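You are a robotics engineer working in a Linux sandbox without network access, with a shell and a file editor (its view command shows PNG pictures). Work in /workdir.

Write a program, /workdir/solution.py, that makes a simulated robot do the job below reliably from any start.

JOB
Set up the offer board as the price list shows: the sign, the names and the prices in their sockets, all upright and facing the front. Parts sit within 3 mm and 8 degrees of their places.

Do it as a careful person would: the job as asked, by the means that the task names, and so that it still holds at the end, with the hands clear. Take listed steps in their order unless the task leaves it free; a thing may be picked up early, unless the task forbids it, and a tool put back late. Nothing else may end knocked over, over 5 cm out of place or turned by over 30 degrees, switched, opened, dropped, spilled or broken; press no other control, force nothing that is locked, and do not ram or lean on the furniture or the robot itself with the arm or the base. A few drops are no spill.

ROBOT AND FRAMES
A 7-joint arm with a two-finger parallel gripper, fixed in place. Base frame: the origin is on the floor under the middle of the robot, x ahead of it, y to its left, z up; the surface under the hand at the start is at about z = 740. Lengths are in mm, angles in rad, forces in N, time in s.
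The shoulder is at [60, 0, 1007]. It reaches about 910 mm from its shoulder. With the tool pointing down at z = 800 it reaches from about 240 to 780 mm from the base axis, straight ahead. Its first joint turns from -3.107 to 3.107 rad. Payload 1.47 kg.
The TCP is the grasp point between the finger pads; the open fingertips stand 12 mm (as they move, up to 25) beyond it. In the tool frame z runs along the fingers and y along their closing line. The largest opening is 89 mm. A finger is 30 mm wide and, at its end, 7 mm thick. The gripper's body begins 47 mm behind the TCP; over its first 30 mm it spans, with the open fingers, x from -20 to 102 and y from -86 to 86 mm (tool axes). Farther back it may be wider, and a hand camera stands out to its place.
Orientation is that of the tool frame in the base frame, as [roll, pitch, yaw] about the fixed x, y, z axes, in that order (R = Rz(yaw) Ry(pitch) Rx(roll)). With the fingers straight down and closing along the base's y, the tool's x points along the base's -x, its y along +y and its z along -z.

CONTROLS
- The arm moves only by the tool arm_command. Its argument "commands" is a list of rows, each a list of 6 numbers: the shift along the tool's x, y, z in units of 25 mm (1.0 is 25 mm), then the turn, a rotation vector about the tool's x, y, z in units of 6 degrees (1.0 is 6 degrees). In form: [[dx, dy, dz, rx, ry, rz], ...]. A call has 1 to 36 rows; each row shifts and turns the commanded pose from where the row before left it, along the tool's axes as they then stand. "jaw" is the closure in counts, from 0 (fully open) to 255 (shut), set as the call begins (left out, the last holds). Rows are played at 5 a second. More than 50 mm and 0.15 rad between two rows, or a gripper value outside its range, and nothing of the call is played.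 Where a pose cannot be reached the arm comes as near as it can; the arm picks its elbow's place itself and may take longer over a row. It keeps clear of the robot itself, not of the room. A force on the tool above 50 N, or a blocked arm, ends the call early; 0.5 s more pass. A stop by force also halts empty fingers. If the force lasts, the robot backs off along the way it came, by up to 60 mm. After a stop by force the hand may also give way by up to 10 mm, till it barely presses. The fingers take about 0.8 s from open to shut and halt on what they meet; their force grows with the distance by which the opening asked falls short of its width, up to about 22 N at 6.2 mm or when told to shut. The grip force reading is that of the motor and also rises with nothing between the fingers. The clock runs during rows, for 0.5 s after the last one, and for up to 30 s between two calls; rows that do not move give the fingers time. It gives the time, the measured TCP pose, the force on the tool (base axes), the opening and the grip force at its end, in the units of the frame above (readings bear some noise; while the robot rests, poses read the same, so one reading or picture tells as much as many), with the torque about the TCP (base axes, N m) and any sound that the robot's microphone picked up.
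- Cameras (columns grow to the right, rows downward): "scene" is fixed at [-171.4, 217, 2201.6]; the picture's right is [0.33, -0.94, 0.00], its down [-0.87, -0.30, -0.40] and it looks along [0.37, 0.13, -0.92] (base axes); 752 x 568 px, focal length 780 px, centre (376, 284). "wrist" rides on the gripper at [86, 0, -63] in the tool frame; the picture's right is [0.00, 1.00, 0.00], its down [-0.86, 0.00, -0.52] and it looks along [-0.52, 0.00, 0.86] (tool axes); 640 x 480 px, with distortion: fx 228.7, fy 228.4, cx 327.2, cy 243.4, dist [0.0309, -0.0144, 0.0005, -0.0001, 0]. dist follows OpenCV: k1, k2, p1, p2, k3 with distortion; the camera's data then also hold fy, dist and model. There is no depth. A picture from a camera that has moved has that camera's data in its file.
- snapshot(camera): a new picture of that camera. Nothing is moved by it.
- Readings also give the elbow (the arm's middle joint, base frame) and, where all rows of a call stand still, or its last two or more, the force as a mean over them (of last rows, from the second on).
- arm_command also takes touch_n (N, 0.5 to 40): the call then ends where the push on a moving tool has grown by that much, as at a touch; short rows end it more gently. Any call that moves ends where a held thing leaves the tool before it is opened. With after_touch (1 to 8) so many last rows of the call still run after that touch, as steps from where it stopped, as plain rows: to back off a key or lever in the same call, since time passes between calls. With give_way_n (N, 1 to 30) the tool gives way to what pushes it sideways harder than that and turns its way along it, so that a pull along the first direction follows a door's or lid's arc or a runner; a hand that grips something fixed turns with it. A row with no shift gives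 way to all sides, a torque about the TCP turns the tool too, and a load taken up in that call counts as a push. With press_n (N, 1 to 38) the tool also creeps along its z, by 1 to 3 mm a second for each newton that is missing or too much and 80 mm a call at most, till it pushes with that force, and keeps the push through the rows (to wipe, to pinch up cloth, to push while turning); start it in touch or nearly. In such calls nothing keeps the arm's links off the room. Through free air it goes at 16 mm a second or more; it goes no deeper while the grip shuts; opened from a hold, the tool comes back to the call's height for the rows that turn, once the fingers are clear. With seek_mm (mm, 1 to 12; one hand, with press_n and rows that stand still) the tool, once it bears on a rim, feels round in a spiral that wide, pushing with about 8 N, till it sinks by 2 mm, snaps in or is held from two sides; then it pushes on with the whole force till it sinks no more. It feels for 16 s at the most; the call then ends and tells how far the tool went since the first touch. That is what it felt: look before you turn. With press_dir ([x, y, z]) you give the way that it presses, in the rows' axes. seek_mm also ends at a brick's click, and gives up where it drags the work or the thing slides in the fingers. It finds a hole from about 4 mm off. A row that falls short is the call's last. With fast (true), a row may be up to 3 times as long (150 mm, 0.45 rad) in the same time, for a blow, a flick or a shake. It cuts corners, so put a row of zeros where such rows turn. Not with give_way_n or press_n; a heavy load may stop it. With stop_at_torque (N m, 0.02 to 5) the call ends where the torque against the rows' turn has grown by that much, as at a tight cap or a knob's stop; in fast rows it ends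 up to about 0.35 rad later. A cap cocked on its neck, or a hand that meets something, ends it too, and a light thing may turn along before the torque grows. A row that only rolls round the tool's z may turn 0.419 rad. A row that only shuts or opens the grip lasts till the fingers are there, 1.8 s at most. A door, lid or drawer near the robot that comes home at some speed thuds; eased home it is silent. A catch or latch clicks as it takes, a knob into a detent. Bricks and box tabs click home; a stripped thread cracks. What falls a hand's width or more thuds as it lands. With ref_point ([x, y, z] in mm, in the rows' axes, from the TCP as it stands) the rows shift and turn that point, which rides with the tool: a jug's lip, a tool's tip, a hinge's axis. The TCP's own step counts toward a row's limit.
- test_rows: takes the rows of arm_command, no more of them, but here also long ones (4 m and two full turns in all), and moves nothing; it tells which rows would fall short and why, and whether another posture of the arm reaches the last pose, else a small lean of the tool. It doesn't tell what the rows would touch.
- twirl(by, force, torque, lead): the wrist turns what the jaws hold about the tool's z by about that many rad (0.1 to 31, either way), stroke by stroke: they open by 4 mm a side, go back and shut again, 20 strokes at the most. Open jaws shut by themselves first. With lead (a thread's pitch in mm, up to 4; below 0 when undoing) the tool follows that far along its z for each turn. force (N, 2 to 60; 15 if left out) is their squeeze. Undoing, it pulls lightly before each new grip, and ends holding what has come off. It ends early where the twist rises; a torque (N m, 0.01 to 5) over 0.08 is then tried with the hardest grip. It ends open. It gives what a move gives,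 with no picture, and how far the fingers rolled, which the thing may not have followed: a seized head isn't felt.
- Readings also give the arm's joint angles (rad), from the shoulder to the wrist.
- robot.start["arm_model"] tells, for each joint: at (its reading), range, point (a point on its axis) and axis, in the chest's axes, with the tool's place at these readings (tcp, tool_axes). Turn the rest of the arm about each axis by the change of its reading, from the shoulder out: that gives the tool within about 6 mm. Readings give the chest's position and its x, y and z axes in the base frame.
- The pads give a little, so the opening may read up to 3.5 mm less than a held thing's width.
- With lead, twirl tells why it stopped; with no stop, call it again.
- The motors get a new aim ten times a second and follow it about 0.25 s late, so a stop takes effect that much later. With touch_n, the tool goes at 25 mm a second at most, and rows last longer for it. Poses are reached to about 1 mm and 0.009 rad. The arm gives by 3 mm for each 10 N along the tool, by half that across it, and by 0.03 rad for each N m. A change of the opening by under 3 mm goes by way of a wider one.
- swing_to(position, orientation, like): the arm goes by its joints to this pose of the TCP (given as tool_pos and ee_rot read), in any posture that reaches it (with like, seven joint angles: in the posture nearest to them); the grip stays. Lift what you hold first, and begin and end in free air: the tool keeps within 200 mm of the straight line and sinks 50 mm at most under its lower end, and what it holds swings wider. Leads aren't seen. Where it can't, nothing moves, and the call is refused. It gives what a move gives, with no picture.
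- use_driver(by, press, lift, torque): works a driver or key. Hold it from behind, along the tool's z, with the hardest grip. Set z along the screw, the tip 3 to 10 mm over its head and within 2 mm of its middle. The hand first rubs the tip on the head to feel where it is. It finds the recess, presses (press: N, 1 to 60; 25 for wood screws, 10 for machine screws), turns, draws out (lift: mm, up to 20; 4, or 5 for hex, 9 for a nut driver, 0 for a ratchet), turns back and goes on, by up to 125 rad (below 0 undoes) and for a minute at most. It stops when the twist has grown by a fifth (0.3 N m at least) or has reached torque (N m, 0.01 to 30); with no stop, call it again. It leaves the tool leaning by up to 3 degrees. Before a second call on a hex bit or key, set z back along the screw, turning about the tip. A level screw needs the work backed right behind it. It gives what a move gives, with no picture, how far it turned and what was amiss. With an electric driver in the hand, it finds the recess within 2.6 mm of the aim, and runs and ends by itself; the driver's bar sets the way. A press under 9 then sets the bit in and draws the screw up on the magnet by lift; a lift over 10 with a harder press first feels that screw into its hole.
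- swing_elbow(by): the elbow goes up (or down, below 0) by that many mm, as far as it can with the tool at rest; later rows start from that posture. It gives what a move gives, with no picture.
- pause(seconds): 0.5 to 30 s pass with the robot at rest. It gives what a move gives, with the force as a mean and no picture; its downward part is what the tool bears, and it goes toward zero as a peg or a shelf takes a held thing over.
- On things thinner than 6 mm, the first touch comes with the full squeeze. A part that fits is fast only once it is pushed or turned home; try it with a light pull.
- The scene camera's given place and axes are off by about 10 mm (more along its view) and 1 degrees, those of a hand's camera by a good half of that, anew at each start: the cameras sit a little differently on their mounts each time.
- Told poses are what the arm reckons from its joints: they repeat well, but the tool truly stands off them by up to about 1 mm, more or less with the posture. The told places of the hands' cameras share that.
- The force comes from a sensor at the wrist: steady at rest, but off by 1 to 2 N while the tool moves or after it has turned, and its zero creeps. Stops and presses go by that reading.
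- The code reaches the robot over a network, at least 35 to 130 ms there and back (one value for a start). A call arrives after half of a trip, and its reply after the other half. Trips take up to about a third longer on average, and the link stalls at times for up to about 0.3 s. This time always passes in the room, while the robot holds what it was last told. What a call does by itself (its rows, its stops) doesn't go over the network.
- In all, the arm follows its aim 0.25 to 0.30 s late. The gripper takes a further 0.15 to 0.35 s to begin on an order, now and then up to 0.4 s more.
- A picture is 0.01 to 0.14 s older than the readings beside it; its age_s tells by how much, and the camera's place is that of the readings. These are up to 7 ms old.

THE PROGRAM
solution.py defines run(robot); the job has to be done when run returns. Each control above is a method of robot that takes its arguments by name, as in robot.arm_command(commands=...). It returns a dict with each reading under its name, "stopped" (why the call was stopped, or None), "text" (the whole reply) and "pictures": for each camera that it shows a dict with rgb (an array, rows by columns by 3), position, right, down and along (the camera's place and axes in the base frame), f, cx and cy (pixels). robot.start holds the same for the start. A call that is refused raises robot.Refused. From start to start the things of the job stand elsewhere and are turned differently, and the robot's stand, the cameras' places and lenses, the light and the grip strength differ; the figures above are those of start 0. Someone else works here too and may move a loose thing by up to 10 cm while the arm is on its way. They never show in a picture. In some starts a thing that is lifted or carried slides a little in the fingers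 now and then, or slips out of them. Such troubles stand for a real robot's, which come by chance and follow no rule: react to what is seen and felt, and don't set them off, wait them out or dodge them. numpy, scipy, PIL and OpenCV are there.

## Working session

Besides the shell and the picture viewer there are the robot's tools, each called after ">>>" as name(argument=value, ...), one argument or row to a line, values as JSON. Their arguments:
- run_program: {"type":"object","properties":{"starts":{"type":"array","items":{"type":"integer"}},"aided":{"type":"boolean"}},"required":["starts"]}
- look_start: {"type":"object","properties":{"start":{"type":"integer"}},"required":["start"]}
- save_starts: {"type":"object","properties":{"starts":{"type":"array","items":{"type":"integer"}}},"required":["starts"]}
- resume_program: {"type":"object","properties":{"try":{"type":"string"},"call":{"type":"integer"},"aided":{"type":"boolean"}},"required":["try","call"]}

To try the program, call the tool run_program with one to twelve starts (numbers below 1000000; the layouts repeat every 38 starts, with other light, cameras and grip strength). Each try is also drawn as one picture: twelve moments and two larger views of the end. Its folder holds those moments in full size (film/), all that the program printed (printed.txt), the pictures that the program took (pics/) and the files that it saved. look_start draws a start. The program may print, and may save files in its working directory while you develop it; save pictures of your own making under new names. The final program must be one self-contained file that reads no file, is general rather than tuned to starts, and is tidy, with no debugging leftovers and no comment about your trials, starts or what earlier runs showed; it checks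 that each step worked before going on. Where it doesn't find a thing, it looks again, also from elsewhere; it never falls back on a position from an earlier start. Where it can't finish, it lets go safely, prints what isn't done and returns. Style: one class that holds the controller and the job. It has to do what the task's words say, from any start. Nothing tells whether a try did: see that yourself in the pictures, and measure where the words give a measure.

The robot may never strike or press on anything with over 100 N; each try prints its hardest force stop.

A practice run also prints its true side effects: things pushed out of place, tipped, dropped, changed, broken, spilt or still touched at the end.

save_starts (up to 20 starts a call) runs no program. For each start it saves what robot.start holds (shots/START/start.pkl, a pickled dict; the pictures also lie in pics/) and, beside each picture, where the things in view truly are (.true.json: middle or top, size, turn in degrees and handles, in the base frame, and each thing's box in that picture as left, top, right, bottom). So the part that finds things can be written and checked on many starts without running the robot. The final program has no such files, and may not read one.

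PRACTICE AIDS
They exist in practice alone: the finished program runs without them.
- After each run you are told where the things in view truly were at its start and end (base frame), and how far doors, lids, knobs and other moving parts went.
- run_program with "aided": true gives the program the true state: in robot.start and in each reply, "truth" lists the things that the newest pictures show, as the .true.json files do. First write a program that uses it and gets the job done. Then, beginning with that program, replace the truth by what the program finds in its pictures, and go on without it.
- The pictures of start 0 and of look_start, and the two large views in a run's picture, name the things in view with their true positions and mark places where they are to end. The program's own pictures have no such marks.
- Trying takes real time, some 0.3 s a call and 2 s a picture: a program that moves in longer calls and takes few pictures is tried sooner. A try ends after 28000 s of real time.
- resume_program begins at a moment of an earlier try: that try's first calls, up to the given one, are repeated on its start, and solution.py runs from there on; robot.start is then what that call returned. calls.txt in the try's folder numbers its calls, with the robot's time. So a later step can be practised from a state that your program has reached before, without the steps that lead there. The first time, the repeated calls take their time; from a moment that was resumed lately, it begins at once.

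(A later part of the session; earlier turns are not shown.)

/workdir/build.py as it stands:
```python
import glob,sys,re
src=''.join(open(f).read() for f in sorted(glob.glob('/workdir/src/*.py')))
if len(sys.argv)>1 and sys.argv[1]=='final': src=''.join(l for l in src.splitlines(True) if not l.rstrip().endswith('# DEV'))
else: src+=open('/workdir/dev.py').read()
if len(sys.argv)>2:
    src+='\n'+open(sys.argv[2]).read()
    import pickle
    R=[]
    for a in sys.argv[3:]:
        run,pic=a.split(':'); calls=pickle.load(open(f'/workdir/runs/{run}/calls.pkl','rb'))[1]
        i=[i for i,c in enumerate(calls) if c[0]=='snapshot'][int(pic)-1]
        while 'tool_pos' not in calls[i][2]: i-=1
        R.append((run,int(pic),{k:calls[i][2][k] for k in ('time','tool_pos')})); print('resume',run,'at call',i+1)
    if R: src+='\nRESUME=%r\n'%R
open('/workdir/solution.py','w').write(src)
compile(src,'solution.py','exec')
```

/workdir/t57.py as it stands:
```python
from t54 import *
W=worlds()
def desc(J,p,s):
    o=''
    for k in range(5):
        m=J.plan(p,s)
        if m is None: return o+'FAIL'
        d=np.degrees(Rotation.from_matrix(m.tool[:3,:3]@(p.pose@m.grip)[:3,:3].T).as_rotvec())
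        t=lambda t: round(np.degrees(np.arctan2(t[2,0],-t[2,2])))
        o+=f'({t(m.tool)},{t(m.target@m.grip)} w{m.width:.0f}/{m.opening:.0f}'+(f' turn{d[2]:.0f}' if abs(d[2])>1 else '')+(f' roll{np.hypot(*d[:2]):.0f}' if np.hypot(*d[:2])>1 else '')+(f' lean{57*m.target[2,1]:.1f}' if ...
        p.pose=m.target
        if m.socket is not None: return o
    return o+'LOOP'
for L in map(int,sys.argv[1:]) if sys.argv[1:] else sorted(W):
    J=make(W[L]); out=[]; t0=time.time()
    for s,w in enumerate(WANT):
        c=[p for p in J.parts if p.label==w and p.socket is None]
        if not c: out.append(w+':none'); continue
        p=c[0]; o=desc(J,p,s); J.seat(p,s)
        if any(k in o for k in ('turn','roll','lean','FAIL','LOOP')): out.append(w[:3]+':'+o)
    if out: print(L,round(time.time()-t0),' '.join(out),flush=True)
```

```bash
cd /workdir && sed -n 420,830p src/40_job.py
```

```text
        flip, label = np.unravel_index(votes.argmax(), votes.shape)
        part.pose, part.votes = part.pose @ FLIPS[flip], part.votes[np.arange(4) ^ flip]
        sure = part.votes[0, label] > 0.8 and part.votes[0, label] - np.delete(part.votes, label).max() > 0.45
        part.label = LABELS[part.kind][label] if sure else None
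        self.last_seen[part.label] = part.pose[:3, 3]

    def edge_fit(self, views, kind, start, spread, reaches, but=None):
        """Fits a part that may lie any way. Gives the pose, the support of its edges and their number."""
        hiders = self.furniture() + self.hiders(views[0], but)
        return fit_pose(start, views, [shade(view, PLAIN_CHANNELS[kind]) for view in views],
                        lambda view, frame: part_edges(view, frame, kind, hiders), spread, reaches)

    def shows(self, view, part):
        """How well a view bears out the pose of a part on the board or leaning; None if too little of it is in sight."""
        frame = part.pose if part.socket is None else self.socket_pose(part.socket, view.board)
        _, support, count = self.edge_fit([view], part.kind, frame, (0.35, 0.35, 0.2, 0.002, 0.002, 0.004), (3, 2, 1.5), part)
        self.log("  shows", part.label, round(support, 2), count)  # DEV
        return support if count > 15 else None

    def forget(self, part):
        self.parts = [other for other in self.parts if other is not part]

    def lose(self, part):
        """Forgets a part and marks its place to be searched."""
        self.forget(part)
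        self.strays.append((part.kind, part.pose[:3, 3]))

    def track_parts(self, view, kind):
        """Refits the loose parts of a kind, forgets those that are gone, and adds those that are new."""
        view.image = cv2.GaussianBlur(np.dstack([getattr(view.maps, kind), view.maps.bright]), (0, 0), 1.0)
        view.plain = shade(view, PLAIN_CHANNELS[kind])
        furniture, doubted, shaded = self.furniture(), [], []
        for part in [part for part in self.parts if part.kind == kind and part.socket is None]:
            hiders = furniture + self.hiders(view, part)
            distance = np.linalg.norm((part.pose - view.pose)[:3, 3])
            if distance > 600 or self.share_in_sight(view, part.pose, kind, hiders) < 0.8:
                continue
            if part.propped:
                if distance < 260 and (self.shows(view, part) or 1) < 0.55:
                    self.lose(part)
                else:
                    self.note(part, view, part.pose, part.score, hiders)
                continue
            frame, score, support = self.fit_part(view, kind, part.pose, hiders)
            colour = sample(view.image, project(view, apply(part.pose, PART_EDGES[kind][:, 0] * 0.7)))[:, 0].mean()
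            telling = colour < 0.15 or distance < max(1.1 * part.distance, 240)
            fair = score > (1.05 if support > 0.85 and part.label else 1.3)
            if fair:
                self.note(part, view, frame, score, hiders)
            if telling and not (score > 1.55 or fair and part.label):
                doubted.append(part)
                shaded += [part] * bool(score > 1.05 and part.score > 1.55)
        self.parts = [part for part in self.parts if not any(part is other for other in doubted)]
        for frame, score in self.new_sightings(view, kind):
            part = next((old for old in doubted if min(sum(apart(old.pose @ flip, frame)) for flip in FLIPS) < 15), None)
            if part is None:
                part = new_part(kind, frame)
                part.looks = max([old.looks for old in doubted if apart(old.pose, frame)[0] < 25], default=0)
            doubted = [old for old in doubted if old is not part]
            part.distance = np.inf
            self.note(part, view, frame, score, furniture + self.hiders(view))
            self.parts.append(part)
            self.log("  new", kind, part.label, self.show(part.pose), round(score, 2), round(part.distance))  # DEV
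        self.parts += [part for part in shaded if self.room_for(kind, part.pose, self.part_boxes()) > -4]
        for part in doubted:  # DEV
            self.log("  kept" if any(part is other for other in self.parts) else "  gone", kind, part.label, self.show(part.pose))  # DEV

    def new_sightings(self, view, kind):
        """Yields the pose and the score of each part that a patch of unexplained colour shows."""
        maps, level = view.maps, self.table_z + HALF[kind][2]
        seeds = {"sign": maps.red, "name": maps.white, "digit": maps.digit}[kind] > 0.5
        seeds = cv2.morphologyEx(seeds.astype(np.uint8), cv2.MORPH_CLOSE, np.ones((3, 3))) > 0
        seeds &= view.valid & ~cover(view, self.furniture(), 4) & ~cover(view, self.hiders(view), 5)
        count, patches, stats, _ = cv2.connectedComponentsWithStats(seeds.astype(np.uint8))
        for index in sorted(range(1, count), key=lambda index: -stats[index, cv2.CC_STAT_AREA])[:40]:
            patch = (patches == index) & ~cover(view, self.hiders(view), 5)
            for _ in range(4):
                pixels = np.argwhere(patch)[:, ::-1]
                if len(pixels) < 12:
                    break
                middle = on_level(view, np.median(pixels, 0), level)[0]
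                area = abs(np.linalg.det(np.diff(project(view, middle + [X, 0 * X, Y]), axis=0)))
                share = len(pixels) / area / (4 * HALF[kind][0] * HALF[kind][1])
                if not 0.3 < share < 25 or not self.on_table(view, middle, kind):
                    break
                if kind == "digit" and maps.red[patch].mean() > 0.7:
                    break
                hiders = self.furniture() + self.hiders(view)
                spread = pixels + np.r_[project(view, middle) - project(view, middle + HALF[kind][2] * Z)] * (kind == "name")
                starts = search_part(view, view.image, kind, np.r_[pixels, spread], self.ground(middle))
                frame, score, _ = max((self.fit_part(view, kind, start, hiders) for start in starts),
                                      key=lambda fit: fit[1] + 0.15 * abs(fit[0][2, 2]))
                whole = self.share_in_sight(view, frame, kind, hiders) > 0.8
                if not whole or score < 0.9 or self.room_for(kind, frame, hiders) < -6:
                    break
                yield frame, score
                patch &= ~cover(view, [(frame, HALF[kind])], 5)

    def on_table(self, view, point, kind):
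        """Whether a place is within reach, near enough to be seen well, and has the table or a tray round it."""
        if not 150 < np.linalg.norm((point - SHOULDER)[:2]) < 950 or np.linalg.norm(point - view.pose[:3, 3]) > 750:
            return False
        ring = np.r_[point[:2], self.table_z] + turn(Z, np.arange(0, 360, 15)) @ X * (HALF[kind][0] + 25)
        ring = ring[in_sight(view, ring) & ~screened(ring + Z, view.pose[:3, 3], self.furniture())]
        wood = sample(view.maps.wood, project(view, ring)) > 0.5
        return len(ring) > 3 and np.mean(wood | [self.ground(other) > self.table_z for other in ring]) > 0.3

    def unexplained(self, view, kind):
        """A map that is 1 where a kind's colour shows, -1 where it does not, and 0 where nothing can be told."""
        maps, known = view.maps, self.furniture()[len(STEPS):] + self.part_boxes() + peg_boxes(self.board)
        colour = 0.55 * maps.grey + 0.45 * maps.white if kind == "name" else maps.digit
        colour = 2 * cv2.morphologyEx(colour, cv2.MORPH_CLOSE, np.ones((5, 5))) - 1
        if kind == "name":
            known += [box(self.board, (x - HALF[k][0], y - HALF[k][1], top - depth), (x + HALF[k][0], y + HALF[k][1], top - depth))
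                      for k, x, y, top, depth in SOCKETS]
        return np.where(cover(view, known, 2), np.minimum(colour, 0), colour) * view.valid

    def odd_patches(self, view, kind, point):
        """Places near a point where a view shows more of a kind's colour than the known things account for."""
        seeds = cv2.morphologyEx(np.uint8(self.unexplained(view, kind) > 0.4), cv2.MORPH_OPEN, np.ones((3, 3)))
        _, _, stats, middles = cv2.connectedComponentsWithStats(seeds)
        eye, places = view.pose[:3, 3], []
        for area, pixel in zip(stats[1:, cv2.CC_STAT_AREA], middles[1:]):
            ray = np.linspace(eye, on_level(view, pixel, self.table_z)[0], 150)
            place = ray[np.argmax(np.min([box_distance(ray, *solid) for solid in self.obstacles()], 0) < 12)]
            share = area * (np.linalg.norm(place - eye) / view.lens[0, 0]) ** 2 / (4 * HALF[kind][0] * HALF[kind][1])
            distance = np.linalg.norm((place - point)[:2])
            if 0.2 < share < 12 and distance < 330 and (self.inland([place])[0] > 0 or self.on_table(view, place, kind)):
                places.append((distance - 150 * min(share, 1), place))
        return [place for _, place in sorted(places, key=lambda entry: entry[0])]

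    def pinpoint(self, kind, point):
        """Looks at a place from three sides for a part that may lie any way. Gives the part or None."""
        ways = np.array([(-0.7, -0.4, 1), (0.7, -0.4, 1), (0, 0.1, 1), (0.6, 0.5, 1), (-0.6, 0.5, 1)]) @ self.board[:3, :3].T
        ways = sorted(ways, key=lambda way: screened(point[None] + 5 * Z, point + 200 * way, self.furniture())[0])
        views = [self.look_at(point, way, 190 + HALF[kind][0], kinds=()) for way in ways[:3]]
        return self.work_out(kind, point, views)

    def work_out(self, kind, point, views):
        images = [cv2.GaussianBlur(self.unexplained(view, kind), (0, 0), 1.5) for view in views]
        fits = []
        for start in search_silhouettes(kind, views, images, point):
            frame, support, count = self.edge_fit(views, kind, start, (3, 3, 3, 0.1, 0.1, 0.1), (5, 4, 3, 2, 2, 1.5))
            fits.append((support * (count > 30), silhouette_scores(frame[None], kind, views, images)[0], frame))
        support, filled, frame = max(fits, key=lambda fit: fit[0] + 0.5 * fit[1])
        self.log("  pinpoint", kind, self.show(frame), round(support, 2), round(filled, 2))  # DEV
        if support < 0.6 or self.room_for(kind, frame, self.obstacles()) < -14:
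            return None
        part, hiders = new_part(kind, frame), self.furniture() + self.part_boxes()
        rest = self.ground(frame[:3, 3]) + abs(levelled(frame)[2, :3]) @ HALF[kind]
        part.propped = abs(frame[2, 3] - rest) > 3 or apart(frame, levelled(frame))[1] > 3
        for view in views:
            self.note(part, view, frame, 2.0, hiders)
        if part.label is None and support + filled / 2 < 0.8:
            return None
        self.parts.append(part)
        return part

    def hunt(self, kind, point):
        """Looks down on a place for a part of a kind, even if it is leaning or lies on the board."""
        self.set_opening(OPEN)
        view = self.look_at(np.r_[point[:2], self.table_z + 50 * self.over_board(point)], Z, 320)
        self.parts = [part for part in self.parts if part.kind != kind or part.score > 1.55 or part.socket is not None
                      or np.linalg.norm((part.pose[:3, 3] - point)[:2]) > 150]
        for place in self.odd_patches(view, kind, point)[:2]:
            if self.pinpoint(kind, place):
                return

    # ------------------------------------------------------------ getting to know the table

    def survey_view(self, radius, azimuth, z, tilt):
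        """Takes a picture from high up, or from where the hand is if the arm finds no way there."""
        if self.tool[2, 3] < 1140:
            self.move(shifted(self.tool, (1150 - self.tool[2, 3]) * Z))
        with contextlib.suppress(self.robot.Refused):
            self.swing(pose(polar(radius, azimuth, z), tool_axes(azimuth, tilt)))
        self.views.append(self.snapshot())
        return self.views[-1]

    def find_furniture(self):
        for view in self.views:
            self.aim_view(view)
            view.maps = colours(view, wood_tint(view, self.wood))
        middle, hiders = np.r_[self.board[:2, 3], self.table_z], board_boxes(self.board)
        self.stand, self.basket = find_list(self.views, middle, hiders), find_basket(self.views, middle, hiders)
        self.trays = [tray for tray in (find_tray(self.views, colour, middle, hiders) for colour in TRAYS) if tray]
        self.log("furniture", [f if f is None else self.show(f) for f in (self.stand, self.basket)], len(self.trays))  # DEV

    def survey(self):
        """Finds the board and the furniture, calibrates the camera, reads the list and finds the parts."""
        sightings, self.views = [], []
        for number, (azimuth, tilt) in enumerate(((65, 28), (25, 28), (-15, 28), (-55, 35), (5, 45), (45, 45), (105, 35))):
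            if number > 2 and sightings:
                break
            view = self.survey_view(440, azimuth, 1180, tilt)
            board = self.locate_board(view)
            if board is not None:
                sightings.append((view, board))
                self.board, self.wood = board, wood_tint(view)
        if not sightings:
            raise RuntimeError("the offer board was not found")
        for number, aside in enumerate((-25, 25, 65, -65)):
            self.survey_view(500, heading(self.board[:3, 3] - SHOULDER) + aside, 1200, 58)
            if number > 0:
                self.find_furniture()
                if self.stand is not None and self.basket is not None:
                    break
        self.calibrate_on_board(sightings)
        self.find_furniture()
        self.read_prices()
        for view in self.views:
            if view.tool[2, 0] < 0.75:
                for kind in ("sign", "name", "digit"):
                    self.track_parts(view, kind)

    def calibrate_on_board(self, sightings):
        stations = ((85, 10, 215), (0, 32, 300), (-85, 5, 230), (-150, 0, 250), (-40, 25, 260), (40, 0, 280), (130, 10, 260),
                    (0, 15, 230), (-100, 15, 300), (60, 25, 320))
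        for number, (yaw, tilt, height) in enumerate(stations):
            axes = tool_axes(heading(self.board[:3, 3] - SHOULDER) + yaw, tilt)
            tool = pose(apply(self.board, (0, -20, 58 + height)) - axes @ CAMERA, axes)
            if not self.reachable(tool[None], self.obstacles())[0][0] or clearance(tool[None], self.carried(), self.obstacles()) < 30:
                continue
            with contextlib.suppress(RuntimeError):
                self.travel(tool)
            view = self.snapshot()
            board = self.locate_board(view, self.board)
            if board is not None:
                self.board = board
                sightings.append((view, board))
            if number >= 3 and any(self.calibrate(sightings[first:]) for first in range(len(sightings) - 3)):
                return
        raise RuntimeError("the camera could not be calibrated on the board")

    def read_prices(self):
        """Reads the list from the views so far, and from further ones while it is not found or not clear."""
        for aside in (0, -25, 25, -45, 45, None):
            labels = [None] if self.stand is None else read_list(self.views, self.stand)
            if None not in labels:
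                self.wanted = labels + list(LABELS["sign"])
                return
            if aside is None:
                raise RuntimeError("the price list could not be read")
            with contextlib.suppress(RuntimeError):
                if self.stand is None:
                    self.survey_view(560, heading(self.board[:3, 3] - SHOULDER) + aside, 1200, 50)
                else:
                    way = self.stand[:3, :3] @ turn(Z, aside) @ (0, -1, 1.2)
                    self.views.append(self.look_at(apply(self.stand @ SHEET, (0, 140, 0)), way, 350))
            self.find_furniture()

    # ------------------------------------------------------------ finding a part

    def examine(self, part):
        """Looks at a part from where its print is most likely to show."""
        top, front = part.pose[:3, 2], -part.pose[:3, 1]
        printed = front if part.kind == "sign" else top + front * 0.5 * (abs(top[2]) < 0.5 or top[2] < 0)
        aside = printed * (1, 1, 0)
        if np.linalg.norm(aside) < 0.3:
            aside = 0.25 * unit((SHOULDER - part.pose[:3, 3]) * (1, 1, 0))
        way = Z + turn(Z, (0, 30, -30, 180, 90, -90)[part.looks % 6]) @ aside * (0.8 + 0.1 * part.looks)
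        part.looks += 1
        self.set_opening(OPEN)
        self.log("examine", part.kind, self.show(part.pose), part.looks)  # DEV
        self.look_at(part.pose[:3, 3], way, 200)

    def litter(self):
        """A part that has come to lie on the board, where it may be in the way, or None."""
        while True:
            while self.strays:
                self.hunt(*self.strays.pop())
            part = next((part for part in self.parts if part.propped and not part.stuck
                         and self.over_board(part.pose[:3, 3])), None)
            if part is None or part.label is not None or part.looks >= 2:
                return part
            self.examine(part)

    def find(self, kind, label):
        """The part to move next on the way to one with the label. Unread parts are examined, and stood up if they
        lie so that they cannot be read; after that the table is searched anew."""
        places = [place for place in (self.last_seen.get(label), self.board[:3, 3]) if place is not None]
        around = np.concatenate([polar(radius, [0, -35, -70, 35, 65, 90], self.table_z) for radius in (420, 640)])
        places += list(around[self.inland(around) > -120])
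        index = LABELS[kind].index(label)
        while (litter := self.litter()) is None:
            loose = [part for part in self.parts if part.kind == kind and part.socket is None and not part.stuck]
            matches = [part for part in loose if part.label == label]
            unread = [part for part in loose if part.label is None and part.looks < 6]
            fallen = [part for part in loose if part.label is None and abs(part.pose[2, 2]) < 0.9 and part.score > 1.55]
            if matches:
                return min(matches, key=lambda part: np.linalg.norm((part.pose - self.board)[:2, 3]) - 300 * part.pose[2, 2])
            if fallen and not unread:
                return fallen[0]
            if not unread and not places:
                raise LookupError("it was not found where the fingers can take it")
            with contextlib.suppress(RuntimeError):
                if unread:
                    self.examine(min(unread, key=lambda part: part.looks - part.votes[:, index].max() + part.votes.max()
                                     - part.score + apart(part.pose, self.tool)[0] / 500))
                else:
                    self.hunt(kind, places.pop(0))
        return litter

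    # ------------------------------------------------------------ planning a move

    def fits(self, tools, openings, obstacles, margin=2.0):
        """Which poses the hand reaches and leaves, at the given openings, without touching anything."""
        good = np.zeros(len(tools), bool)
        for opening in np.unique(openings):
            chosen = np.flatnonzero(openings == opening)
            for way in (tools, backed(tools, 30), shifted(tools, 30 * Z), backed(tools, 70)):
                if len(chosen):
                    chosen = chosen[clearance(way[chosen], hand_boxes(opening), obstacles) > margin]
            good[chosen] = True
        for way in (tools, backed(tools, 70), shifted(tools, 70 * Z)):
            if good.any():
                good[good] = self.reachable(way[good], obstacles)[0]
        return good

    def takes(self, part, frame, costs, skew=(0, 0)):
        """Yields ways to take a part at a pose, cheapest first and some at a time: grips, tool poses, openings.

        With a skew (degrees of turn about the vertical, and of roll) the pads close at an angle to the part:
        they turn it into line, or hold it by two edges.
        """
        grips, obstacles, angle = all_grips(part.kind), self.obstacles(part), np.radians(np.hypot(*skew))
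        order = np.argsort(costs)[:np.isfinite(costs).sum()]
        for chosen in filter(len, np.split(order, 60 * np.cumsum(1 + np.arange(24) // 3))):
            tools = frame @ grips.poses[chosen]
            pads = pose(tools[:, :3, 3] + 15 * tools[:, :3, 2])
            turns = np.radians(skew[0] * Z + skew[1] * unit(np.cross(Z, tools[:, :3, 1])))
            tools = pads @ pose(axes=Rotation.from_rotvec(turns).as_matrix()) @ np.linalg.inv(pads) @ tools
            corners = np.linalg.inv(tools)[:, 1] @ frame @ np.c_[CORNERS * HALF[part.kind], np.ones(8)].T
            span = np.minimum(grips.widths[chosen] / np.cos(angle) + 38 * np.tan(angle), 2 * np.ceil(abs(corners).max(1)))
            roomy = self.fits(tools, span + 18, obstacles)
            good = roomy.copy()
            good[~roomy] = self.fits(tools[~roomy], span[~roomy] + 8, obstacles)
            ranks = np.argsort(costs[chosen] + 0.4 * ~roomy)
            ranks = ranks[good[ranks]]
            if len(ranks):
                yield chosen[ranks], tools[ranks], (span + np.where(roomy, 18, 8))[ranks]

    def first_move(self, part, takes, target):
        """The first of the takes whose grip also serves to set the part down at the target, or None."""
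        grips, obstacles = all_grips(part.kind), self.obstacles(part)
        for chosen, tools, openings in takes:
            good = np.flatnonzero(self.fits(target @ grips.poses[chosen], grips.widths[chosen] + 8, obstacles, 3))
            if len(good):
                grip = chosen[good[0]]
                return Record(tool=tools[good[0]], opening=openings[good[0]], grip=grips.poses[grip], width=grips.widths[grip],
                              target=target, socket=None)
        return None

    def resting_costs(self, kind, frame):
        return grip_costs(kind, frame, frame[2, 3] - abs(frame[2, :3]) @ HALF[kind])

    def socket_costs(self, kind, socket):
        """Only a grip near its middle holds a part true enough for its socket."""
        grips = all_grips(kind)
        costs = 1.5 * grip_costs(kind, self.socket_pose(socket), self.table_z + SOCKETS[socket][3]) + (grips.widths > 20)
        return np.where(abs(grips.poses[:, 0, 3]) < HALF[kind][0] / 3 + 9, costs, np.inf)

    def free_spots(self, part, near):
        """Open places on the table or in a tray, within easy reach, the best first."""
        spots = np.concatenate([polar(radius, np.arange(-80, 110, 1500 / radius), self.table_z + 11) for radius in range(320, 621, 25)])
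        unsearched, inland = [(pose(place), np.array([30, 30, 300])) for _, place in self.strays], self.inland(spots)
        room = [np.min([box_distance(spots, frame, half) for frame, half in boxes], 0)
                for boxes in (self.raised(part) + unsearched, self.furniture() + self.part_boxes(part))]
        merit = np.minimum(room[1], 110) + np.minimum(inland, 100) / 2 - np.linalg.norm((spots - near)[:, :2], axis=1) / 8
        merit -= abs(np.linalg.norm((spots - SHOULDER)[:, :2], axis=1) - 460) / 5
        return spots[[index for index in np.argsort(-merit) if room[0][index] > 32 and inland[index] > 40]]

    def stops(self, part, axes, near):
        """Yields poses in which a part may be stood down for a new grip."""
        obstacles, used = self.raised(part), []
        for spot in self.free_spots(part, near):
            if len(used) < 8 and all(np.linalg.norm(spot - other) > 60 for other in used):
                yaws = heading(spot - SHOULDER) + np.array([0, 180, 45, -135, -45, 135, 90, -90])
                frames = pose((*spot[:2], self.ground(spot) + abs(axes[2]) @ HALF[part.kind]), turn(Z, yaws) @ axes)
                frames = frames[self.room_for(part.kind, frames, obstacles) > 15]
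                used += [spot] * bool(len(frames))
                yield from frames

    def into_socket(self, part, frame, costs, socket):
        """The move that takes a part at a pose straight into its socket, or None."""
        takes = self.takes(part, frame, costs + self.socket_costs(part.kind, socket))
        move = self.first_move(part, takes, self.entry_pose(socket))
        if move is not None:
            move.socket = socket
        return move

    def stopovers(self, part, frame, costs, axes, skew=(0, 0), most=None):
        """Yields moves that take a part at a pose and stand it down elsewhere, turned as the axes say."""
        takes = list(itertools.islice(self.takes(part, frame, costs + self.resting_costs(part.kind, pose(axes=axes)), skew), 2))
        for stop in itertools.islice(self.stops(part, axes, frame[:3, 3]), most if takes else 0):
            if sum(apart(stop, frame)) > 25 and (move := self.first_move(part, takes, stop)):
                yield move

    def leads_on(self, part, stop, socket):
        """Whether a part that is stood down so can next be set into its socket, or at least be stood upright."""
        costs = all_grips(part.kind).costs + self.resting_costs(part.kind, stop)
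        if stop[2, 2] < 0.5:
            return any(self.stopovers(part, stop, costs, UPRIGHT, most=16))
        return socket is None or self.into_socket(part, stop, costs, socket) is not None

    def plan(self, part, socket):
        """The next move for a part: into its socket, or upright, or so that it can be stood upright, or just into
        the open. With no socket it stays off the board. Gives None if the fingers cannot take it."""
        kind, tools = part.kind, part.pose @ all_grips(part.kind).poses
        costs = all_grips(kind).costs + self.resting_costs(kind, part.pose) + differences(backed(tools, 70), self.tool) / 500
        costs += 2 * (self.missed(tools) + self.missed(backed(tools, 70)))
```

```bash
cd /workdir && sed -n 830,1202p src/40_job.py
```

```text
        costs += 2 * (self.missed(tools) + self.missed(backed(tools, 70)))
        if socket is not None and (move := self.into_socket(part, part.pose, costs, socket)):
            return move
        helpful = [axes for axes in RESTS[:1 if part.pose[2, 2] > 0.5 else None]
                   if np.isfinite(self.resting_costs(kind, pose(axes=axes)) + self.resting_costs(kind, np.eye(4))).any()]
        for skews in SKEWS[:1 if part.socket is not None else 2 if part.propped or kind == "digit" else 3]:
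            for axes, skew in itertools.product(helpful, skews):
                for move in self.stopovers(part, part.pose, costs, axes, skew):
                    if self.leads_on(part, move.target, socket):
                        return move
            for axes, skew in itertools.product(RESTS, skews):
                for move in self.stopovers(part, part.pose, costs, axes, skew):
                    return move
        return None

    def slides(self, part):
        """Untried shifts by which a part can slide without meeting anything or falling, the shortest first."""
        half, obstacles, shifts = HALF[part.kind], self.obstacles(part), []
        lengths, depth = np.arange(0, 121, 3.0), abs(part.pose[2, :3]) @ half + 5
        for way in self.board[:3, :3] @ turn(Z, np.arange(0, 360, 45)) @ X:
            path = shifted(part.pose, lengths[:, None] * way)
            gaps = box_gaps(path[:, None], half[None], *map(np.array, zip(*obstacles)))[:, 0]
            free = (gaps > np.minimum(gaps[0], 0) - 2).all(1)
            ahead = path[:, :3, 3] + 10 * way
            free[1:] &= screened(ahead, ahead - depth * Z, obstacles)[1:]
            longest = lengths[np.logical_and.accumulate(free)].max()
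            if not self.missed(pose([part.pose[:3, 3] + 30 * way]))[0]:
                shifts += [length * way for length in {min(longest, 24), longest} if length >= 9]
        return sorted(shifts, key=np.linalg.norm)

    def stroke(self, part, slide):
        """The first and the last pose of the shut fingers as they push a part through a slide, or None."""
        way, own, obstacles, hand = unit(slide), [(part.pose, HALF[part.kind])], self.obstacles(part), hand_boxes(0)
        choices = grid(range(0, 360, 90), (0, 20, -20, 40), (0, -5, 5, -10, 10), (-4, 2, 8, 13))
        choices = choices[np.argsort(abs(choices[:, 1:] + (0, 0, 4)) @ (0.2, 1, 0.5))]
        axes = np.array([tool_axes(heading(way) + yaw, tilt) for yaw, tilt, _, _ in choices])
        tools = pose(part.pose[:3, 3] + choices[:, 2:] @ [np.cross(Z, way), Z] - fingertip(0) * axes[:, :, 2], axes)
        good = clearance(tools, hand[:6], own) < -4
        while (touching := clearance(tools, hand, own) < 4).any():
            tools[touching, :3, 3] -= 2 * way
        ends = shifted(tools, slide + 5 * way)
        for share, rise in itertools.product(np.linspace(0, 1, 6), (0, 30, 70)):
            if good.any():
                poses = shifted(tools[good] + share * (ends - tools)[good], rise * Z)
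                good[good] = clearance(poses, hand, obstacles if share else obstacles + own) > 1.5
        for poses in (tools, ends, shifted(tools, 70 * Z)):
            if good.any():
                good[good] = self.reachable(poses[good], obstacles)[0] & (self.missed(poses[good]) == 0)
        return (tools[good][0], ends[good][0]) if good.any() else None

    # ------------------------------------------------------------ handling a part

    def approach(self, part, socket, move):
        """Brings the open hand near a part and gives the move as planned anew from a look there, or None."""
        for _ in range(3):
            station, label = backed(move.tool, 70), part.label
            wide = clearance(station[None], hand_boxes(70), self.obstacles())[0] > 6
            self.set_opening(max(move.opening, 70) if wide else move.opening)
            if sum(apart(self.tool, station)) > 25:
                self.travel(station)
            else:
                self.move(station, station)
            self.look()
            if part.label != label or not any(part is other for other in self.parts):
                self.misses.append(station)
                return None
            move = self.plan(part, socket)
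            if move is None or sum(apart(self.tool, backed(move.tool, 70))) < 25:
                break
        return move

    def pick(self, part, move):
        station = backed(move.tool, 70)
        if sum(apart(self.tool, station)) > 25:
            self.travel(station)
        self.set_opening(move.opening)
        self.move(backed(move.tool, 55))
        self.misses.append(move.tool)
        if self.move(move.tool, stride=5, touch_n=6) and apart(self.tool, move.tool)[0] > 2.5:
            self.move(station, stride=15)
            raise RuntimeError("the fingers met something on the way to the part")
        self.set_opening(0)
        self.forget(part)
        self.log("picked", self.reading["grip_width"], move.width)  # DEV
        excess = self.reading["grip_width"] - move.width
        if not -5 < excess < (11 if move.socket is None else 2):
            self.lose(part)
            self.set_opening(move.opening)
            self.move(station, stride=15)
            raise RuntimeError("the part is not between the pads")
        self.misses.clear()
        part.in_hand = np.linalg.inv(move.grip) if excess < 2 else np.linalg.inv(self.tool) @ part.pose
        part.width, self.held = move.width, part
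        part.propped, part.socket, part.looks = False, None, 0
        self.move(shifted(self.tool, 25 * Z), stride=12)

    def check_hold(self, view):
        """Measures how the part lies in the fingers: it may have slid down or turned between the pads."""
        part, image = self.held, shade(view, PLAIN_CHANNELS[self.held.kind])
        closing, pads = abs(part.in_hand[1, :3]), pose(15 * Z)
        fingers = [(frame, half - 0.8) for frame, half in hand_boxes(max(part.width, view.opening) + 1, view.tool)[:10]]
        bare = Record(**{**vars(view), "valid": view.framed})
        spread = np.r_[1 - 0.85 * closing, 0.002 + HALF[part.kind].max() / 2500 * closing]
        best = 0.5
        for slide, angle in itertools.product((0, 3, 6, 10, 15, 21, 28), (0, -8, 8, -18, 18)):
            turned = pads @ pose(axes=turn(Y, angle)) @ np.linalg.inv(pads) @ part.in_hand
            start = view.tool @ shifted(turned, -slide * view.tool[2, :3] * (1, 0, 1))
            frame, support, count = fit_pose(start, [bare], [image], lambda _, frame: held_edges(bare, frame, part.kind, fingers),
                                             spread, (4, 3, 2, 1.5))
            merit = support - 0.003 * slide - 0.2 * (angle != 0) / (1 + (part.kind != "digit"))
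            if merit > best and count > 12:
                best, in_hand = merit, np.linalg.inv(view.tool) @ frame
        if best > 0.5:
            self.log("  hold", round(best, 2), (in_hand - part.in_hand)[:3, 3], round(apart(in_hand, part.in_hand)[1], 1))  # DEV
            part.in_hand = in_hand
        else:  # DEV
            self.log("  hold UNSEEN")  # DEV

    def holding(self, frame, rise=0.0):
        """The tool's pose that holds the part so far above a pose."""
        return shifted(frame, rise * Z) @ np.linalg.inv(self.held.in_hand)

    def height_over(self, target):
        return (self.tool @ self.held.in_hand - target)[2, 3]

    def line_up(self, socket):
        """Holds the part above its socket. Gives the pose to lower it to, as the last picture shows the board."""
        for _ in range(4):
            self.travel(self.holding(self.entry_pose(socket), 70), descend=False)
            view = self.look()
            self.check_hold(view)
            if view.board is None:
                view = self.overview()
                self.travel(self.holding(self.entry_pose(socket), 70), descend=False)
            seat = self.entry_pose(socket, view.board)
            if not self.fits(self.holding(seat)[None], np.array([self.held.width + 4]), self.obstacles(), 0)[0]:
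                raise RuntimeError("the part cannot be set in as it is held")
            self.log("  line up", step_between(self.tool, self.holding(seat)) * [1, 1, 1, 57, 57, 57], "lean", round(57 * seat[2, 1], 1))  # DEV
            if np.linalg.norm((self.holding(seat) - self.tool)[:2, 3]) < 40:
                return seat
        raise RuntimeError("the part could not be lined up with its socket")

    def lower(self, target, rim):
        """Lowers the held part onto a target by touch."""
        self.move(self.holding(target, max(self.height_over(target), rim + 22)), stride=20)
        if not self.move(self.holding(target, rim + 5), stride=5, touch_n=5):
            self.move(self.holding(target, -5), stride=2.5, touch_n=7)
        self.log("  lowered", round(self.height_over(target), 1), step_between(self.holding(target), self.tool)[:2])  # DEV

    def probe(self, socket, seat):
        """Where the part bears on the rim, looks again and feels for the opening round about. Tells whether it went in."""
        depth, view = SOCKETS[socket][4], self.look(kinds=())
        self.check_hold(view)
        if apart(seat, self.entry_pose(socket))[0] > 5:
            return False
        seat, tried = self.entry_pose(socket, view.board), [self.tool]
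        for x, y in PROBES:
            aim = seat @ pose((x, y, 0))
            if not SEATED < self.height_over(seat) < depth + 5:
                break
            if all(np.linalg.norm((self.holding(aim) - tool)[:2, 3]) > 0.8 for tool in tried):
                self.move(shifted(self.tool, 3 * Z), self.holding(aim, depth + 3), self.holding(aim, depth + 3))
                self.move(self.holding(aim, -5), stride=2.5, touch_n=7)
                self.log("  probed", x, y, round(self.height_over(seat), 1))  # DEV
        return self.height_over(seat) <= SEATED

    def release(self):
        part, self.held = self.held, None
        part.pose, part.distance = levelled(self.tool @ part.in_hand), 300
        self.parts.append(part)
        self.set_opening(max(part.width, self.reading["grip_width"]) + 8)
        self.move(backed(self.tool, 30), backed(self.tool, 70), stride=15)
        return part

    def insert(self, socket):
        """Sets the held part into its socket, lets go and looks whether it sits there."""
        for _ in range(2):
            seat = self.line_up(socket)
            self.lower(seat, SOCKETS[socket][4])
            if self.height_over(seat) < 2 or self.probe(socket, seat):
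                part = self.release()
                self.seat(part, socket)
                if (self.shows(self.look(), part) or 0) < 0.87:
                    self.doubt(part)
                return
            self.move(shifted(self.tool, 15 * Z), stride=12)
        self.strays += [(kind, seat[:3, 3]) for kind in ("name", "digit")]
        raise RuntimeError("the part does not go into its socket")

    def seat(self, part, socket):
        part.socket, part.pose, part.propped = socket, self.socket_pose(socket), False

    def in_place(self, frame, socket):
        corners = CORNERS * HALF[SOCKETS[socket][0]]
        return abs(apply(frame, corners) - apply(self.socket_pose(socket), corners)).max() < SEATED

    def doubt(self, part):
        """Finds out afresh how a part lies that was thought to be seated."""
        self.forget(part)
        self.set_opening(max(self.opening, 40))
        found = self.pinpoint(part.kind, part.pose[:3, 3])
        if found is None:
            self.lose(part)
        elif found.label is None and any(self.in_place(found.pose @ flip, part.socket) for flip in FLIPS):
            self.forget(found)
            self.parts.append(part)

    def stand_down(self, target):
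        """Stands the held part on the table or in a tray. If it does not land as expected, it is looked for anew."""
        self.travel(self.holding(target, 25), descend=False)
        self.check_hold(self.look())
        self.lower(target, 0)
        gap = abs(self.height_over(target))
        if gap > HALF[self.held.kind][2] + 5:
            self.strays += [(kind, target[:3, 3]) for kind in ("name", "digit")]
            raise RuntimeError("something is in the way where the part is to be put down")
        part = self.release()
        if gap > 5:
            self.lose(part)

    def put_down(self):
        """Stands the held part on a free place, whichever way up the grip allows."""
        part = self.held
        for axes in RESTS:
            for stop in self.stops(part, axes, self.tool[:3, 3]):
                if self.fits(self.holding(stop)[None], np.array([part.width + 8]), self.obstacles())[0]:
                    return self.stand_down(stop)
        raise RuntimeError("there is no place to put the part down")

    def carry(self, part, socket):
        """Makes the next move with a part. Tells whether there is one."""
        move = self.plan(part, socket)
        if move is None:
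            return False
        move = self.approach(part, socket, move)
        if move is not None:
            self.log("move", self.show(move.tool), "open", round(move.opening), "to", move.socket,  # DEV
                     self.show(move.target) if move.socket is None else "", "grip", move.grip[:3, 3])  # DEV
            self.pick(part, move)
            if move.socket is None:
                self.stand_down(move.target)
            else:
                self.insert(socket)
        return True

    def push(self, part, slide):
        """Slides a part with the shut fingers, as far as it goes easily. Tells whether they can get at it."""
        stroke = self.stroke(part, slide)
        if stroke is None:
            return False
        first, last = stroke
        self.log("PUSH", slide @ self.board[:3, :3], self.show(first))  # DEV
        self.set_opening(0)
        self.travel(shifted(first, 70 * Z))
        self.misses.append(first)
        if not self.move(first, stride=5, touch_n=5):
            self.misses.append(pose(part.pose[:3, 3] + 30 * unit(slide)))
            self.move(last, stride=4, touch_n=4)
        self.log("  pushed to", apart(self.tool, last)[0])  # DEV
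        part.pose = shifted(part.pose, (self.tool - first)[:3, 3] * (1, 1, 0))
        self.lose(part)
        back = shifted(self.tool, -3 * unit(slide))
        self.move(back, shifted(back, 70 * Z), stride=15)
        return True

    def loosen(self, part):
        """Makes room round a part that the fingers cannot take: slides it along or takes a neighbour away."""
        slides, costs = self.slides(part), all_grips(part.kind).costs + self.resting_costs(part.kind, part.pose)
        self.log("LOOSEN", len(slides))  # DEV
        for slide in slides:
            if next(self.takes(part, shifted(part.pose, slide), costs), None) and self.push(part, slide):
                return
        others = [other for other in self.parts if other is not part and other.label in self.wanted]
        gaps = [self.room_for(other.kind, other.pose, [(part.pose, HALF[part.kind])]) for other in others]
        if any(self.carry(others[index], None) for index in np.argsort(gaps) if gaps[index] < 25):
            return
        part.stuck = not any(self.push(part, slide) for slide in reversed(slides))

    def serve(self, socket):
        """Makes one move towards filling a socket."""
        part = self.find(SOCKETS[socket][0], self.wanted[socket])
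        self.log("serve", socket, part.label, self.show(part.pose))  # DEV
        homes = [home for home in (socket, *range(len(SOCKETS))) if self.wanted[home] == part.label and not self.seated(home)]
        for home in homes:
            if self.in_place(part.pose, home):
                return self.seat(part, home)
        others = self.part_boxes(part) + peg_boxes(self.board)
        homes = [home for home in homes if self.room_for(part.kind, self.socket_pose(home), others) > 0]
        if not self.carry(part, homes[0] if homes else None):
            self.loosen(part)

    def recover(self):
        """After a mishap: rises, puts down what is still held, and looks at what lies below."""
        below = np.r_[self.tool[:2, 3], self.table_z]
        if self.held is None:
            self.set_opening(max(self.opening, 12))
        self.move(shifted(self.tool, 30 * Z), stride=15)
        if self.held is not None:
            self.put_down()
        elif not self.strays:
            self.look_at(below, Z, 300)

    def fill(self, socket):
        """Works at a socket till it is filled, and tells whether it is."""
        for _ in range(15):
            try:
                if self.held is not None:
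                    self.put_down()
                self.serve(socket)
            except LookupError as trouble:
                self.log("NOT FOUND", traceback.format_exc()[-300:])  # DEV
                print(f"'{self.wanted[socket]}': {trouble}")
                break
            except Exception as mishap:
                print(f"'{self.wanted[socket]}': {mishap}")
                self.log("MISHAP", mishap, self.show(self.tool), "" if type(mishap) is RuntimeError else traceback.format_exc())  # DEV
                with contextlib.suppress(RuntimeError, self.robot.Refused):
                    self.recover()
            if self.seated(socket):
                return True
        return False

    def fill_all(self):
        """Fills the sockets from the lowest step up, also those that had to be emptied again on the way."""
        failed = []
        for _ in range(3 * len(SOCKETS)):
            socket = next((socket for socket in range(len(SOCKETS)) if not self.seated(socket) and socket not in failed), None)
            if socket is not None and not self.fill(socket):
                failed.append(socket)

    def inspect(self):
        """Looks the board over from the front; a part that does not show in its socket is looked at closely."""
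        self.set_opening(OPEN)
        above, views = self.overview().tool, []
        for part in [part for part in self.parts if part.socket is not None]:
            oblique = [view for view in views if unit((view.pose - part.pose)[:3, 3])[2] < 0.94]
            if not any((self.shows(view, part) or 0) > 0.8 for view in oblique):
                views.append(self.look_at(part.pose[:3, 3], self.board[:3, :3] @ (0, -0.6, 1), 230))
                if (self.shows(views[-1], part) or 0) < 0.75:
                    self.doubt(part)
        self.travel(above)

    def let_go(self):
        """Leaves the hand empty and well above the table."""
        with contextlib.suppress(RuntimeError, self.robot.Refused):
            if self.held is not None:
                self.put_down()
        with contextlib.suppress(RuntimeError, self.robot.Refused):
            if self.held is not None:
                self.move(shifted(self.tool, (self.table_z - self.tool[2, 3]) * Z), stride=5, touch_n=5)
                self.release()
            self.move(shifted(self.tool, max(self.table_z + 230 - self.tool[2, 3], 0) * Z), stride=20)

    def run(self):
        sockets = range(len(SOCKETS))
        for _ in range(4):
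            try:
                if None in self.wanted:
                    self.survey()
                self.fill_all()
                self.inspect()
                if all(map(self.seated, sockets)):
                    break
            except Exception as mishap:
                self.log("FATAL", traceback.format_exc())  # DEV
                print(f"Interrupted: {mishap}")
        self.let_go()
        missing = [self.wanted[socket] or f"socket {socket + 1}" for socket in sockets if not self.seated(socket)]
        print(f"Not done: {', '.join(missing)}" if missing else "The offer board is set up.")


def run(robot):
    OfferBoardJob(robot).run()
```

```bash
cd /workdir && cat ed.py && cat t54.py && python build.py && time python t57.py 1 12 19 33 0 27 10
```

```text
def sub(f,a,b):
    s=open(f).read(); assert s.count(a)==1,(f,a,s.count(a)); open(f,'w').write(s.replace(a,b))
def between(f,a,b,new):
    s=open(f).read(); i=s.index(a); j=s.index(b,i); open(f,'w').write(s[:i]+new+s[j:])
J='src/40_job.py'
# planning after random moves of the board or of a part
from off import *
import os,copy
WANT=['SUGAR','3','6','0','OYSTER SAUCE','5','8','0','SOY SAUCE','7','9','5','SPECIAL OFFER']
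def worlds():
    if os.path.exists('tmp/worlds.pkl'): return pickle.load(open('tmp/worlds.pkl','rb'))
    W={}
    for run in sorted(os.listdir('runs'),reverse=True):
        if run[:3] not in ('015','016','017','018','019','020','024'): continue
        s=int(run.split('start')[1])
        if s%38 in W: continue
        st,calls=pickle.load(open(f'runs/{run}/calls.pkl','rb')); S=states(run)
        k=max(i for i in range(1,len(S)) if S[i]['held'] is None and all(x['held'] is None for x in S[1:i]))
        x=S[k]; T=[t for t in (st.get('truth') or truth(s%38)) if 'block' in t['name'] or 'sign' in t['name']]
        P=[]
        for t in true_parts(0,Record(truth=T)):
            if any(np.linalg.norm(t.pose[:3,3]-p.pose[:3,3])<5 for p in P): continue
            p=new_part(t.kind,t.pose); p.label=t.label; p.score=2; p.pose[2,3]+=.7
            if t.tilt>20:
                q=[q for q in x['parts'] if np.linalg.norm(q.pose[:3,3]-t.pose[:3,3])<10]
                if not q: continue
                p.pose=q[0].pose
            P.append(p)
        for q in x['parts']:
            if q.score>1.55 and all(np.linalg.norm(q.pose[:3,3]-p.pose[:3,3])>15 for p in P): q.stuck=False; P.append(q)
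        x['parts']=P; W[s%38]=(run,{k:v for k,v in st.items() if k!='truth'},x)
    pickle.dump(W,open('tmp/worlds.pkl','wb')); return W
def make(w):
    run,st,x=w; J=OfferBoardJob(types.SimpleNamespace(start=st)); vars(J).update(copy.deepcopy(x)); J.misses=[]; J.strays=[]; return J
def chain(J,p,s):
    for k in range(5):
        m=J.plan(p,s)
        if m is None: return 'FAIL'
        p.pose=m.target
        if m.socket is not None: p.socket=s; return k+1
    return 'LOOP'
rad=lambda f: round(np.linalg.norm((f[:3,3]-SHOULDER)[:2]))
if __name__=='__main__':
  W=worlds(); mode=sys.argv[1]; rng=np.random.default_rng(int(sys.argv[2]))
  for L in sorted(W):
    for rep in range(int(sys.argv[3])):
        J=make(W[L]); t0=time.time(); moved=None
        for _ in range(200):
            d=turn(Z,rng.uniform(0,360))@X*rng.uniform(45,100)
            if mode=='board':
                b=shifted(J.board,d)@pose(axes=turn(Z,rng.uniform(-6,6))); old=J.board; J.board=None; ob=J.raised(); J.board=old
                if clearance(np.eye(4)[None],board_boxes(b),ob)[0]>8 and J.inland([b[:3,3]])[0]>110: J.board=b; moved='board r%d'%rad(b); break
            else:
                c=[p for p in J.parts if p.label in WANT]; p=c[rng.integers(len(c))]
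                f=pose(p.pose[:3,3]+d,turn(Z,rng.uniform(-180,180)*(p.kind=='digit'))@p.pose[:3,:3]); f[2,3]=J.ground(f[:3,3])+abs(f[2,:3])@HALF[p.kind]
                if J.room_for(p.kind,f,J.raised(p))>12 and J.inland([f[:3,3]])[0]>0: p.pose=f; moved=p; break
        if moved is None: print(L,'no move'); continue
        out=[]
        for s,w in enumerate(WANT):
            c=[p for p in J.parts if p.label==w and p.socket is None]
            if not c: out.append(w+':none'); continue
            p=c[0]
            if mode!='board' and p is not moved: J.seat(p,s); continue
            r0=rad(p.pose); f0=p.pose; r=chain(J,p,s)
            if r in('FAIL','LOOP') or r>3: out.append(f'{w}:{r} from r{r0} {show(f0)} socket r{rad(J.socket_pose(s))}'); J.seat(p,s)
        if out: print(L,moved if mode=='board' else 'part',round(time.time()-t0),out,flush=True)
1 13 SUG:(10,10 w18/55 roll24)(0,0 w18/36)
12 11 SUG:(10,10 w18/55 roll24)(0,0 w18/36) SPE:(20,20 w14/32 lean0.3)
19 15 SUG:(-40,-40 w18/59 turn-28)(-10,-10 w18/36)
33 6 OYS:(0,0 w18/44 roll12)(0,0 w18/36)
0 7 SUG:(0,0 w18/44 roll12)(0,0 w18/36)
27 9 3:(20,20 w26/53 roll12)(0,0 w18/36)
10 1 SPE:(20,20 w14/32 lean6.8)
real	1m3.459s
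user	1m1.865s
sys	0m0.838s
```

```bash
cd /workdir; cat dev.py; ls runs | tail -20; df -h /workdir | tail -1
```

```text
# ---- practice only
import copy, pickle, time, traceback
np.set_printoptions(precision=1, suppress=True, linewidth=200)
def _show(frame):
    a = frame[:3, :3]
    return "[%.0f %.0f %.0f|yaw %.0f up %.2f %.2f %.2f]" % (*frame[:3, 3], heading(a[:, 0]) if abs(a[2, 0]) < .97 else heading(a[:, 1]) - 90, *a[2])
class _Spy:
    def __init__(s, robot): s.r = robot; s.start = robot.start; s.Refused = robot.Refused; s.calls = []; s.out = open('log.txt', 'w', buffering=1); s.time = 0; s.pic = 0
    def __getattr__(s, name):
        def call(**k):
            r = getattr(s.r, name)(**k)
            keep = {a: b for a, b in r.items() if a != 'pictures' or name == 'snapshot'}
            if name == 'snapshot':
                s.pic += 1
                keep['pictures'] = {c: {**p, 'rgb': cv2.imencode('.png', p['rgb'])[1]} for c, p in r['pictures'].items()}
                print('-- picture', s.pic, 'call', len(s.calls) + 1, 't', s.time, file=s.out)
            s.calls.append((name, k, keep)); s.time = r.get('time', s.time)
            if r.get('stopped') and 'touch_n' not in k and 'seek_mm' not in k: print('STOPPED', name, r['stopped'], file=s.out)
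            if 'would fall short' in r: print('SHORT', r['would fall short'], file=s.out)
            extra = [l for l in r.get('text', '').split('\n') if 'sound' in l or 'heard' in l]
            if extra: print('SOUND', extra, file=s.out)
            return r
        return call
def run(robot):
    spy = _Spy(robot)
    OfferBoardJob.log = lambda self, *a: print(*a, file=spy.out)
    OfferBoardJob.show = staticmethod(_show)
    states = [None]
    def keep(self):
        states.append(copy.deepcopy({k: v for k, v in vars(self).items() if k not in ('robot', 'views', 'reading')}))
    OfferBoardJob.keep_state = keep
    t = time.process_time()
    try:
        job = OfferBoardJob(spy)
        if 'RESUME' in globals():
            def miss(entry):
                r = entry[2]
                return abs(r['time'] - robot.start['time']) / 10 + np.abs(np.subtract(r['tool_pos'], robot.start['tool_pos'])).sum()
            name, picture, _ = min(RESUME, key=miss)
            folder = '/workdir/runs/%s/' % name
            spy.start = pickle.load(open(folder + 'calls.pkl', 'rb'))[0]
            vars(job).update(pickle.load(open(folder + 'states.pkl', 'rb'))[picture])
        globals().get('experiment', OfferBoardJob.run)(job)
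    except Exception:
        print(traceback.format_exc()[-700:]); print(traceback.format_exc(), file=spy.out)
    print('cpu %.0f s, robot %.0f s, %d pictures' % (time.process_time() - t, spy.time, spy.pic))
    pickle.dump(({a: b for a, b in spy.start.items() if a != 'pictures'}, spy.calls), open('calls.pkl', 'wb'))
    pickle.dump(states, open('states.pkl', 'wb'))
021_start58
021_start59
022_start50
023_start50
024_start49
024_start51
024_start52
024_start56
024_start59
024_start60
024_start61
024_start62
024_start63
024_start64
025_start65
025_start71
025_start76
025_start77
025_start86
025_start88
/dev/vda        252G  9.5G   72G  12% /
```

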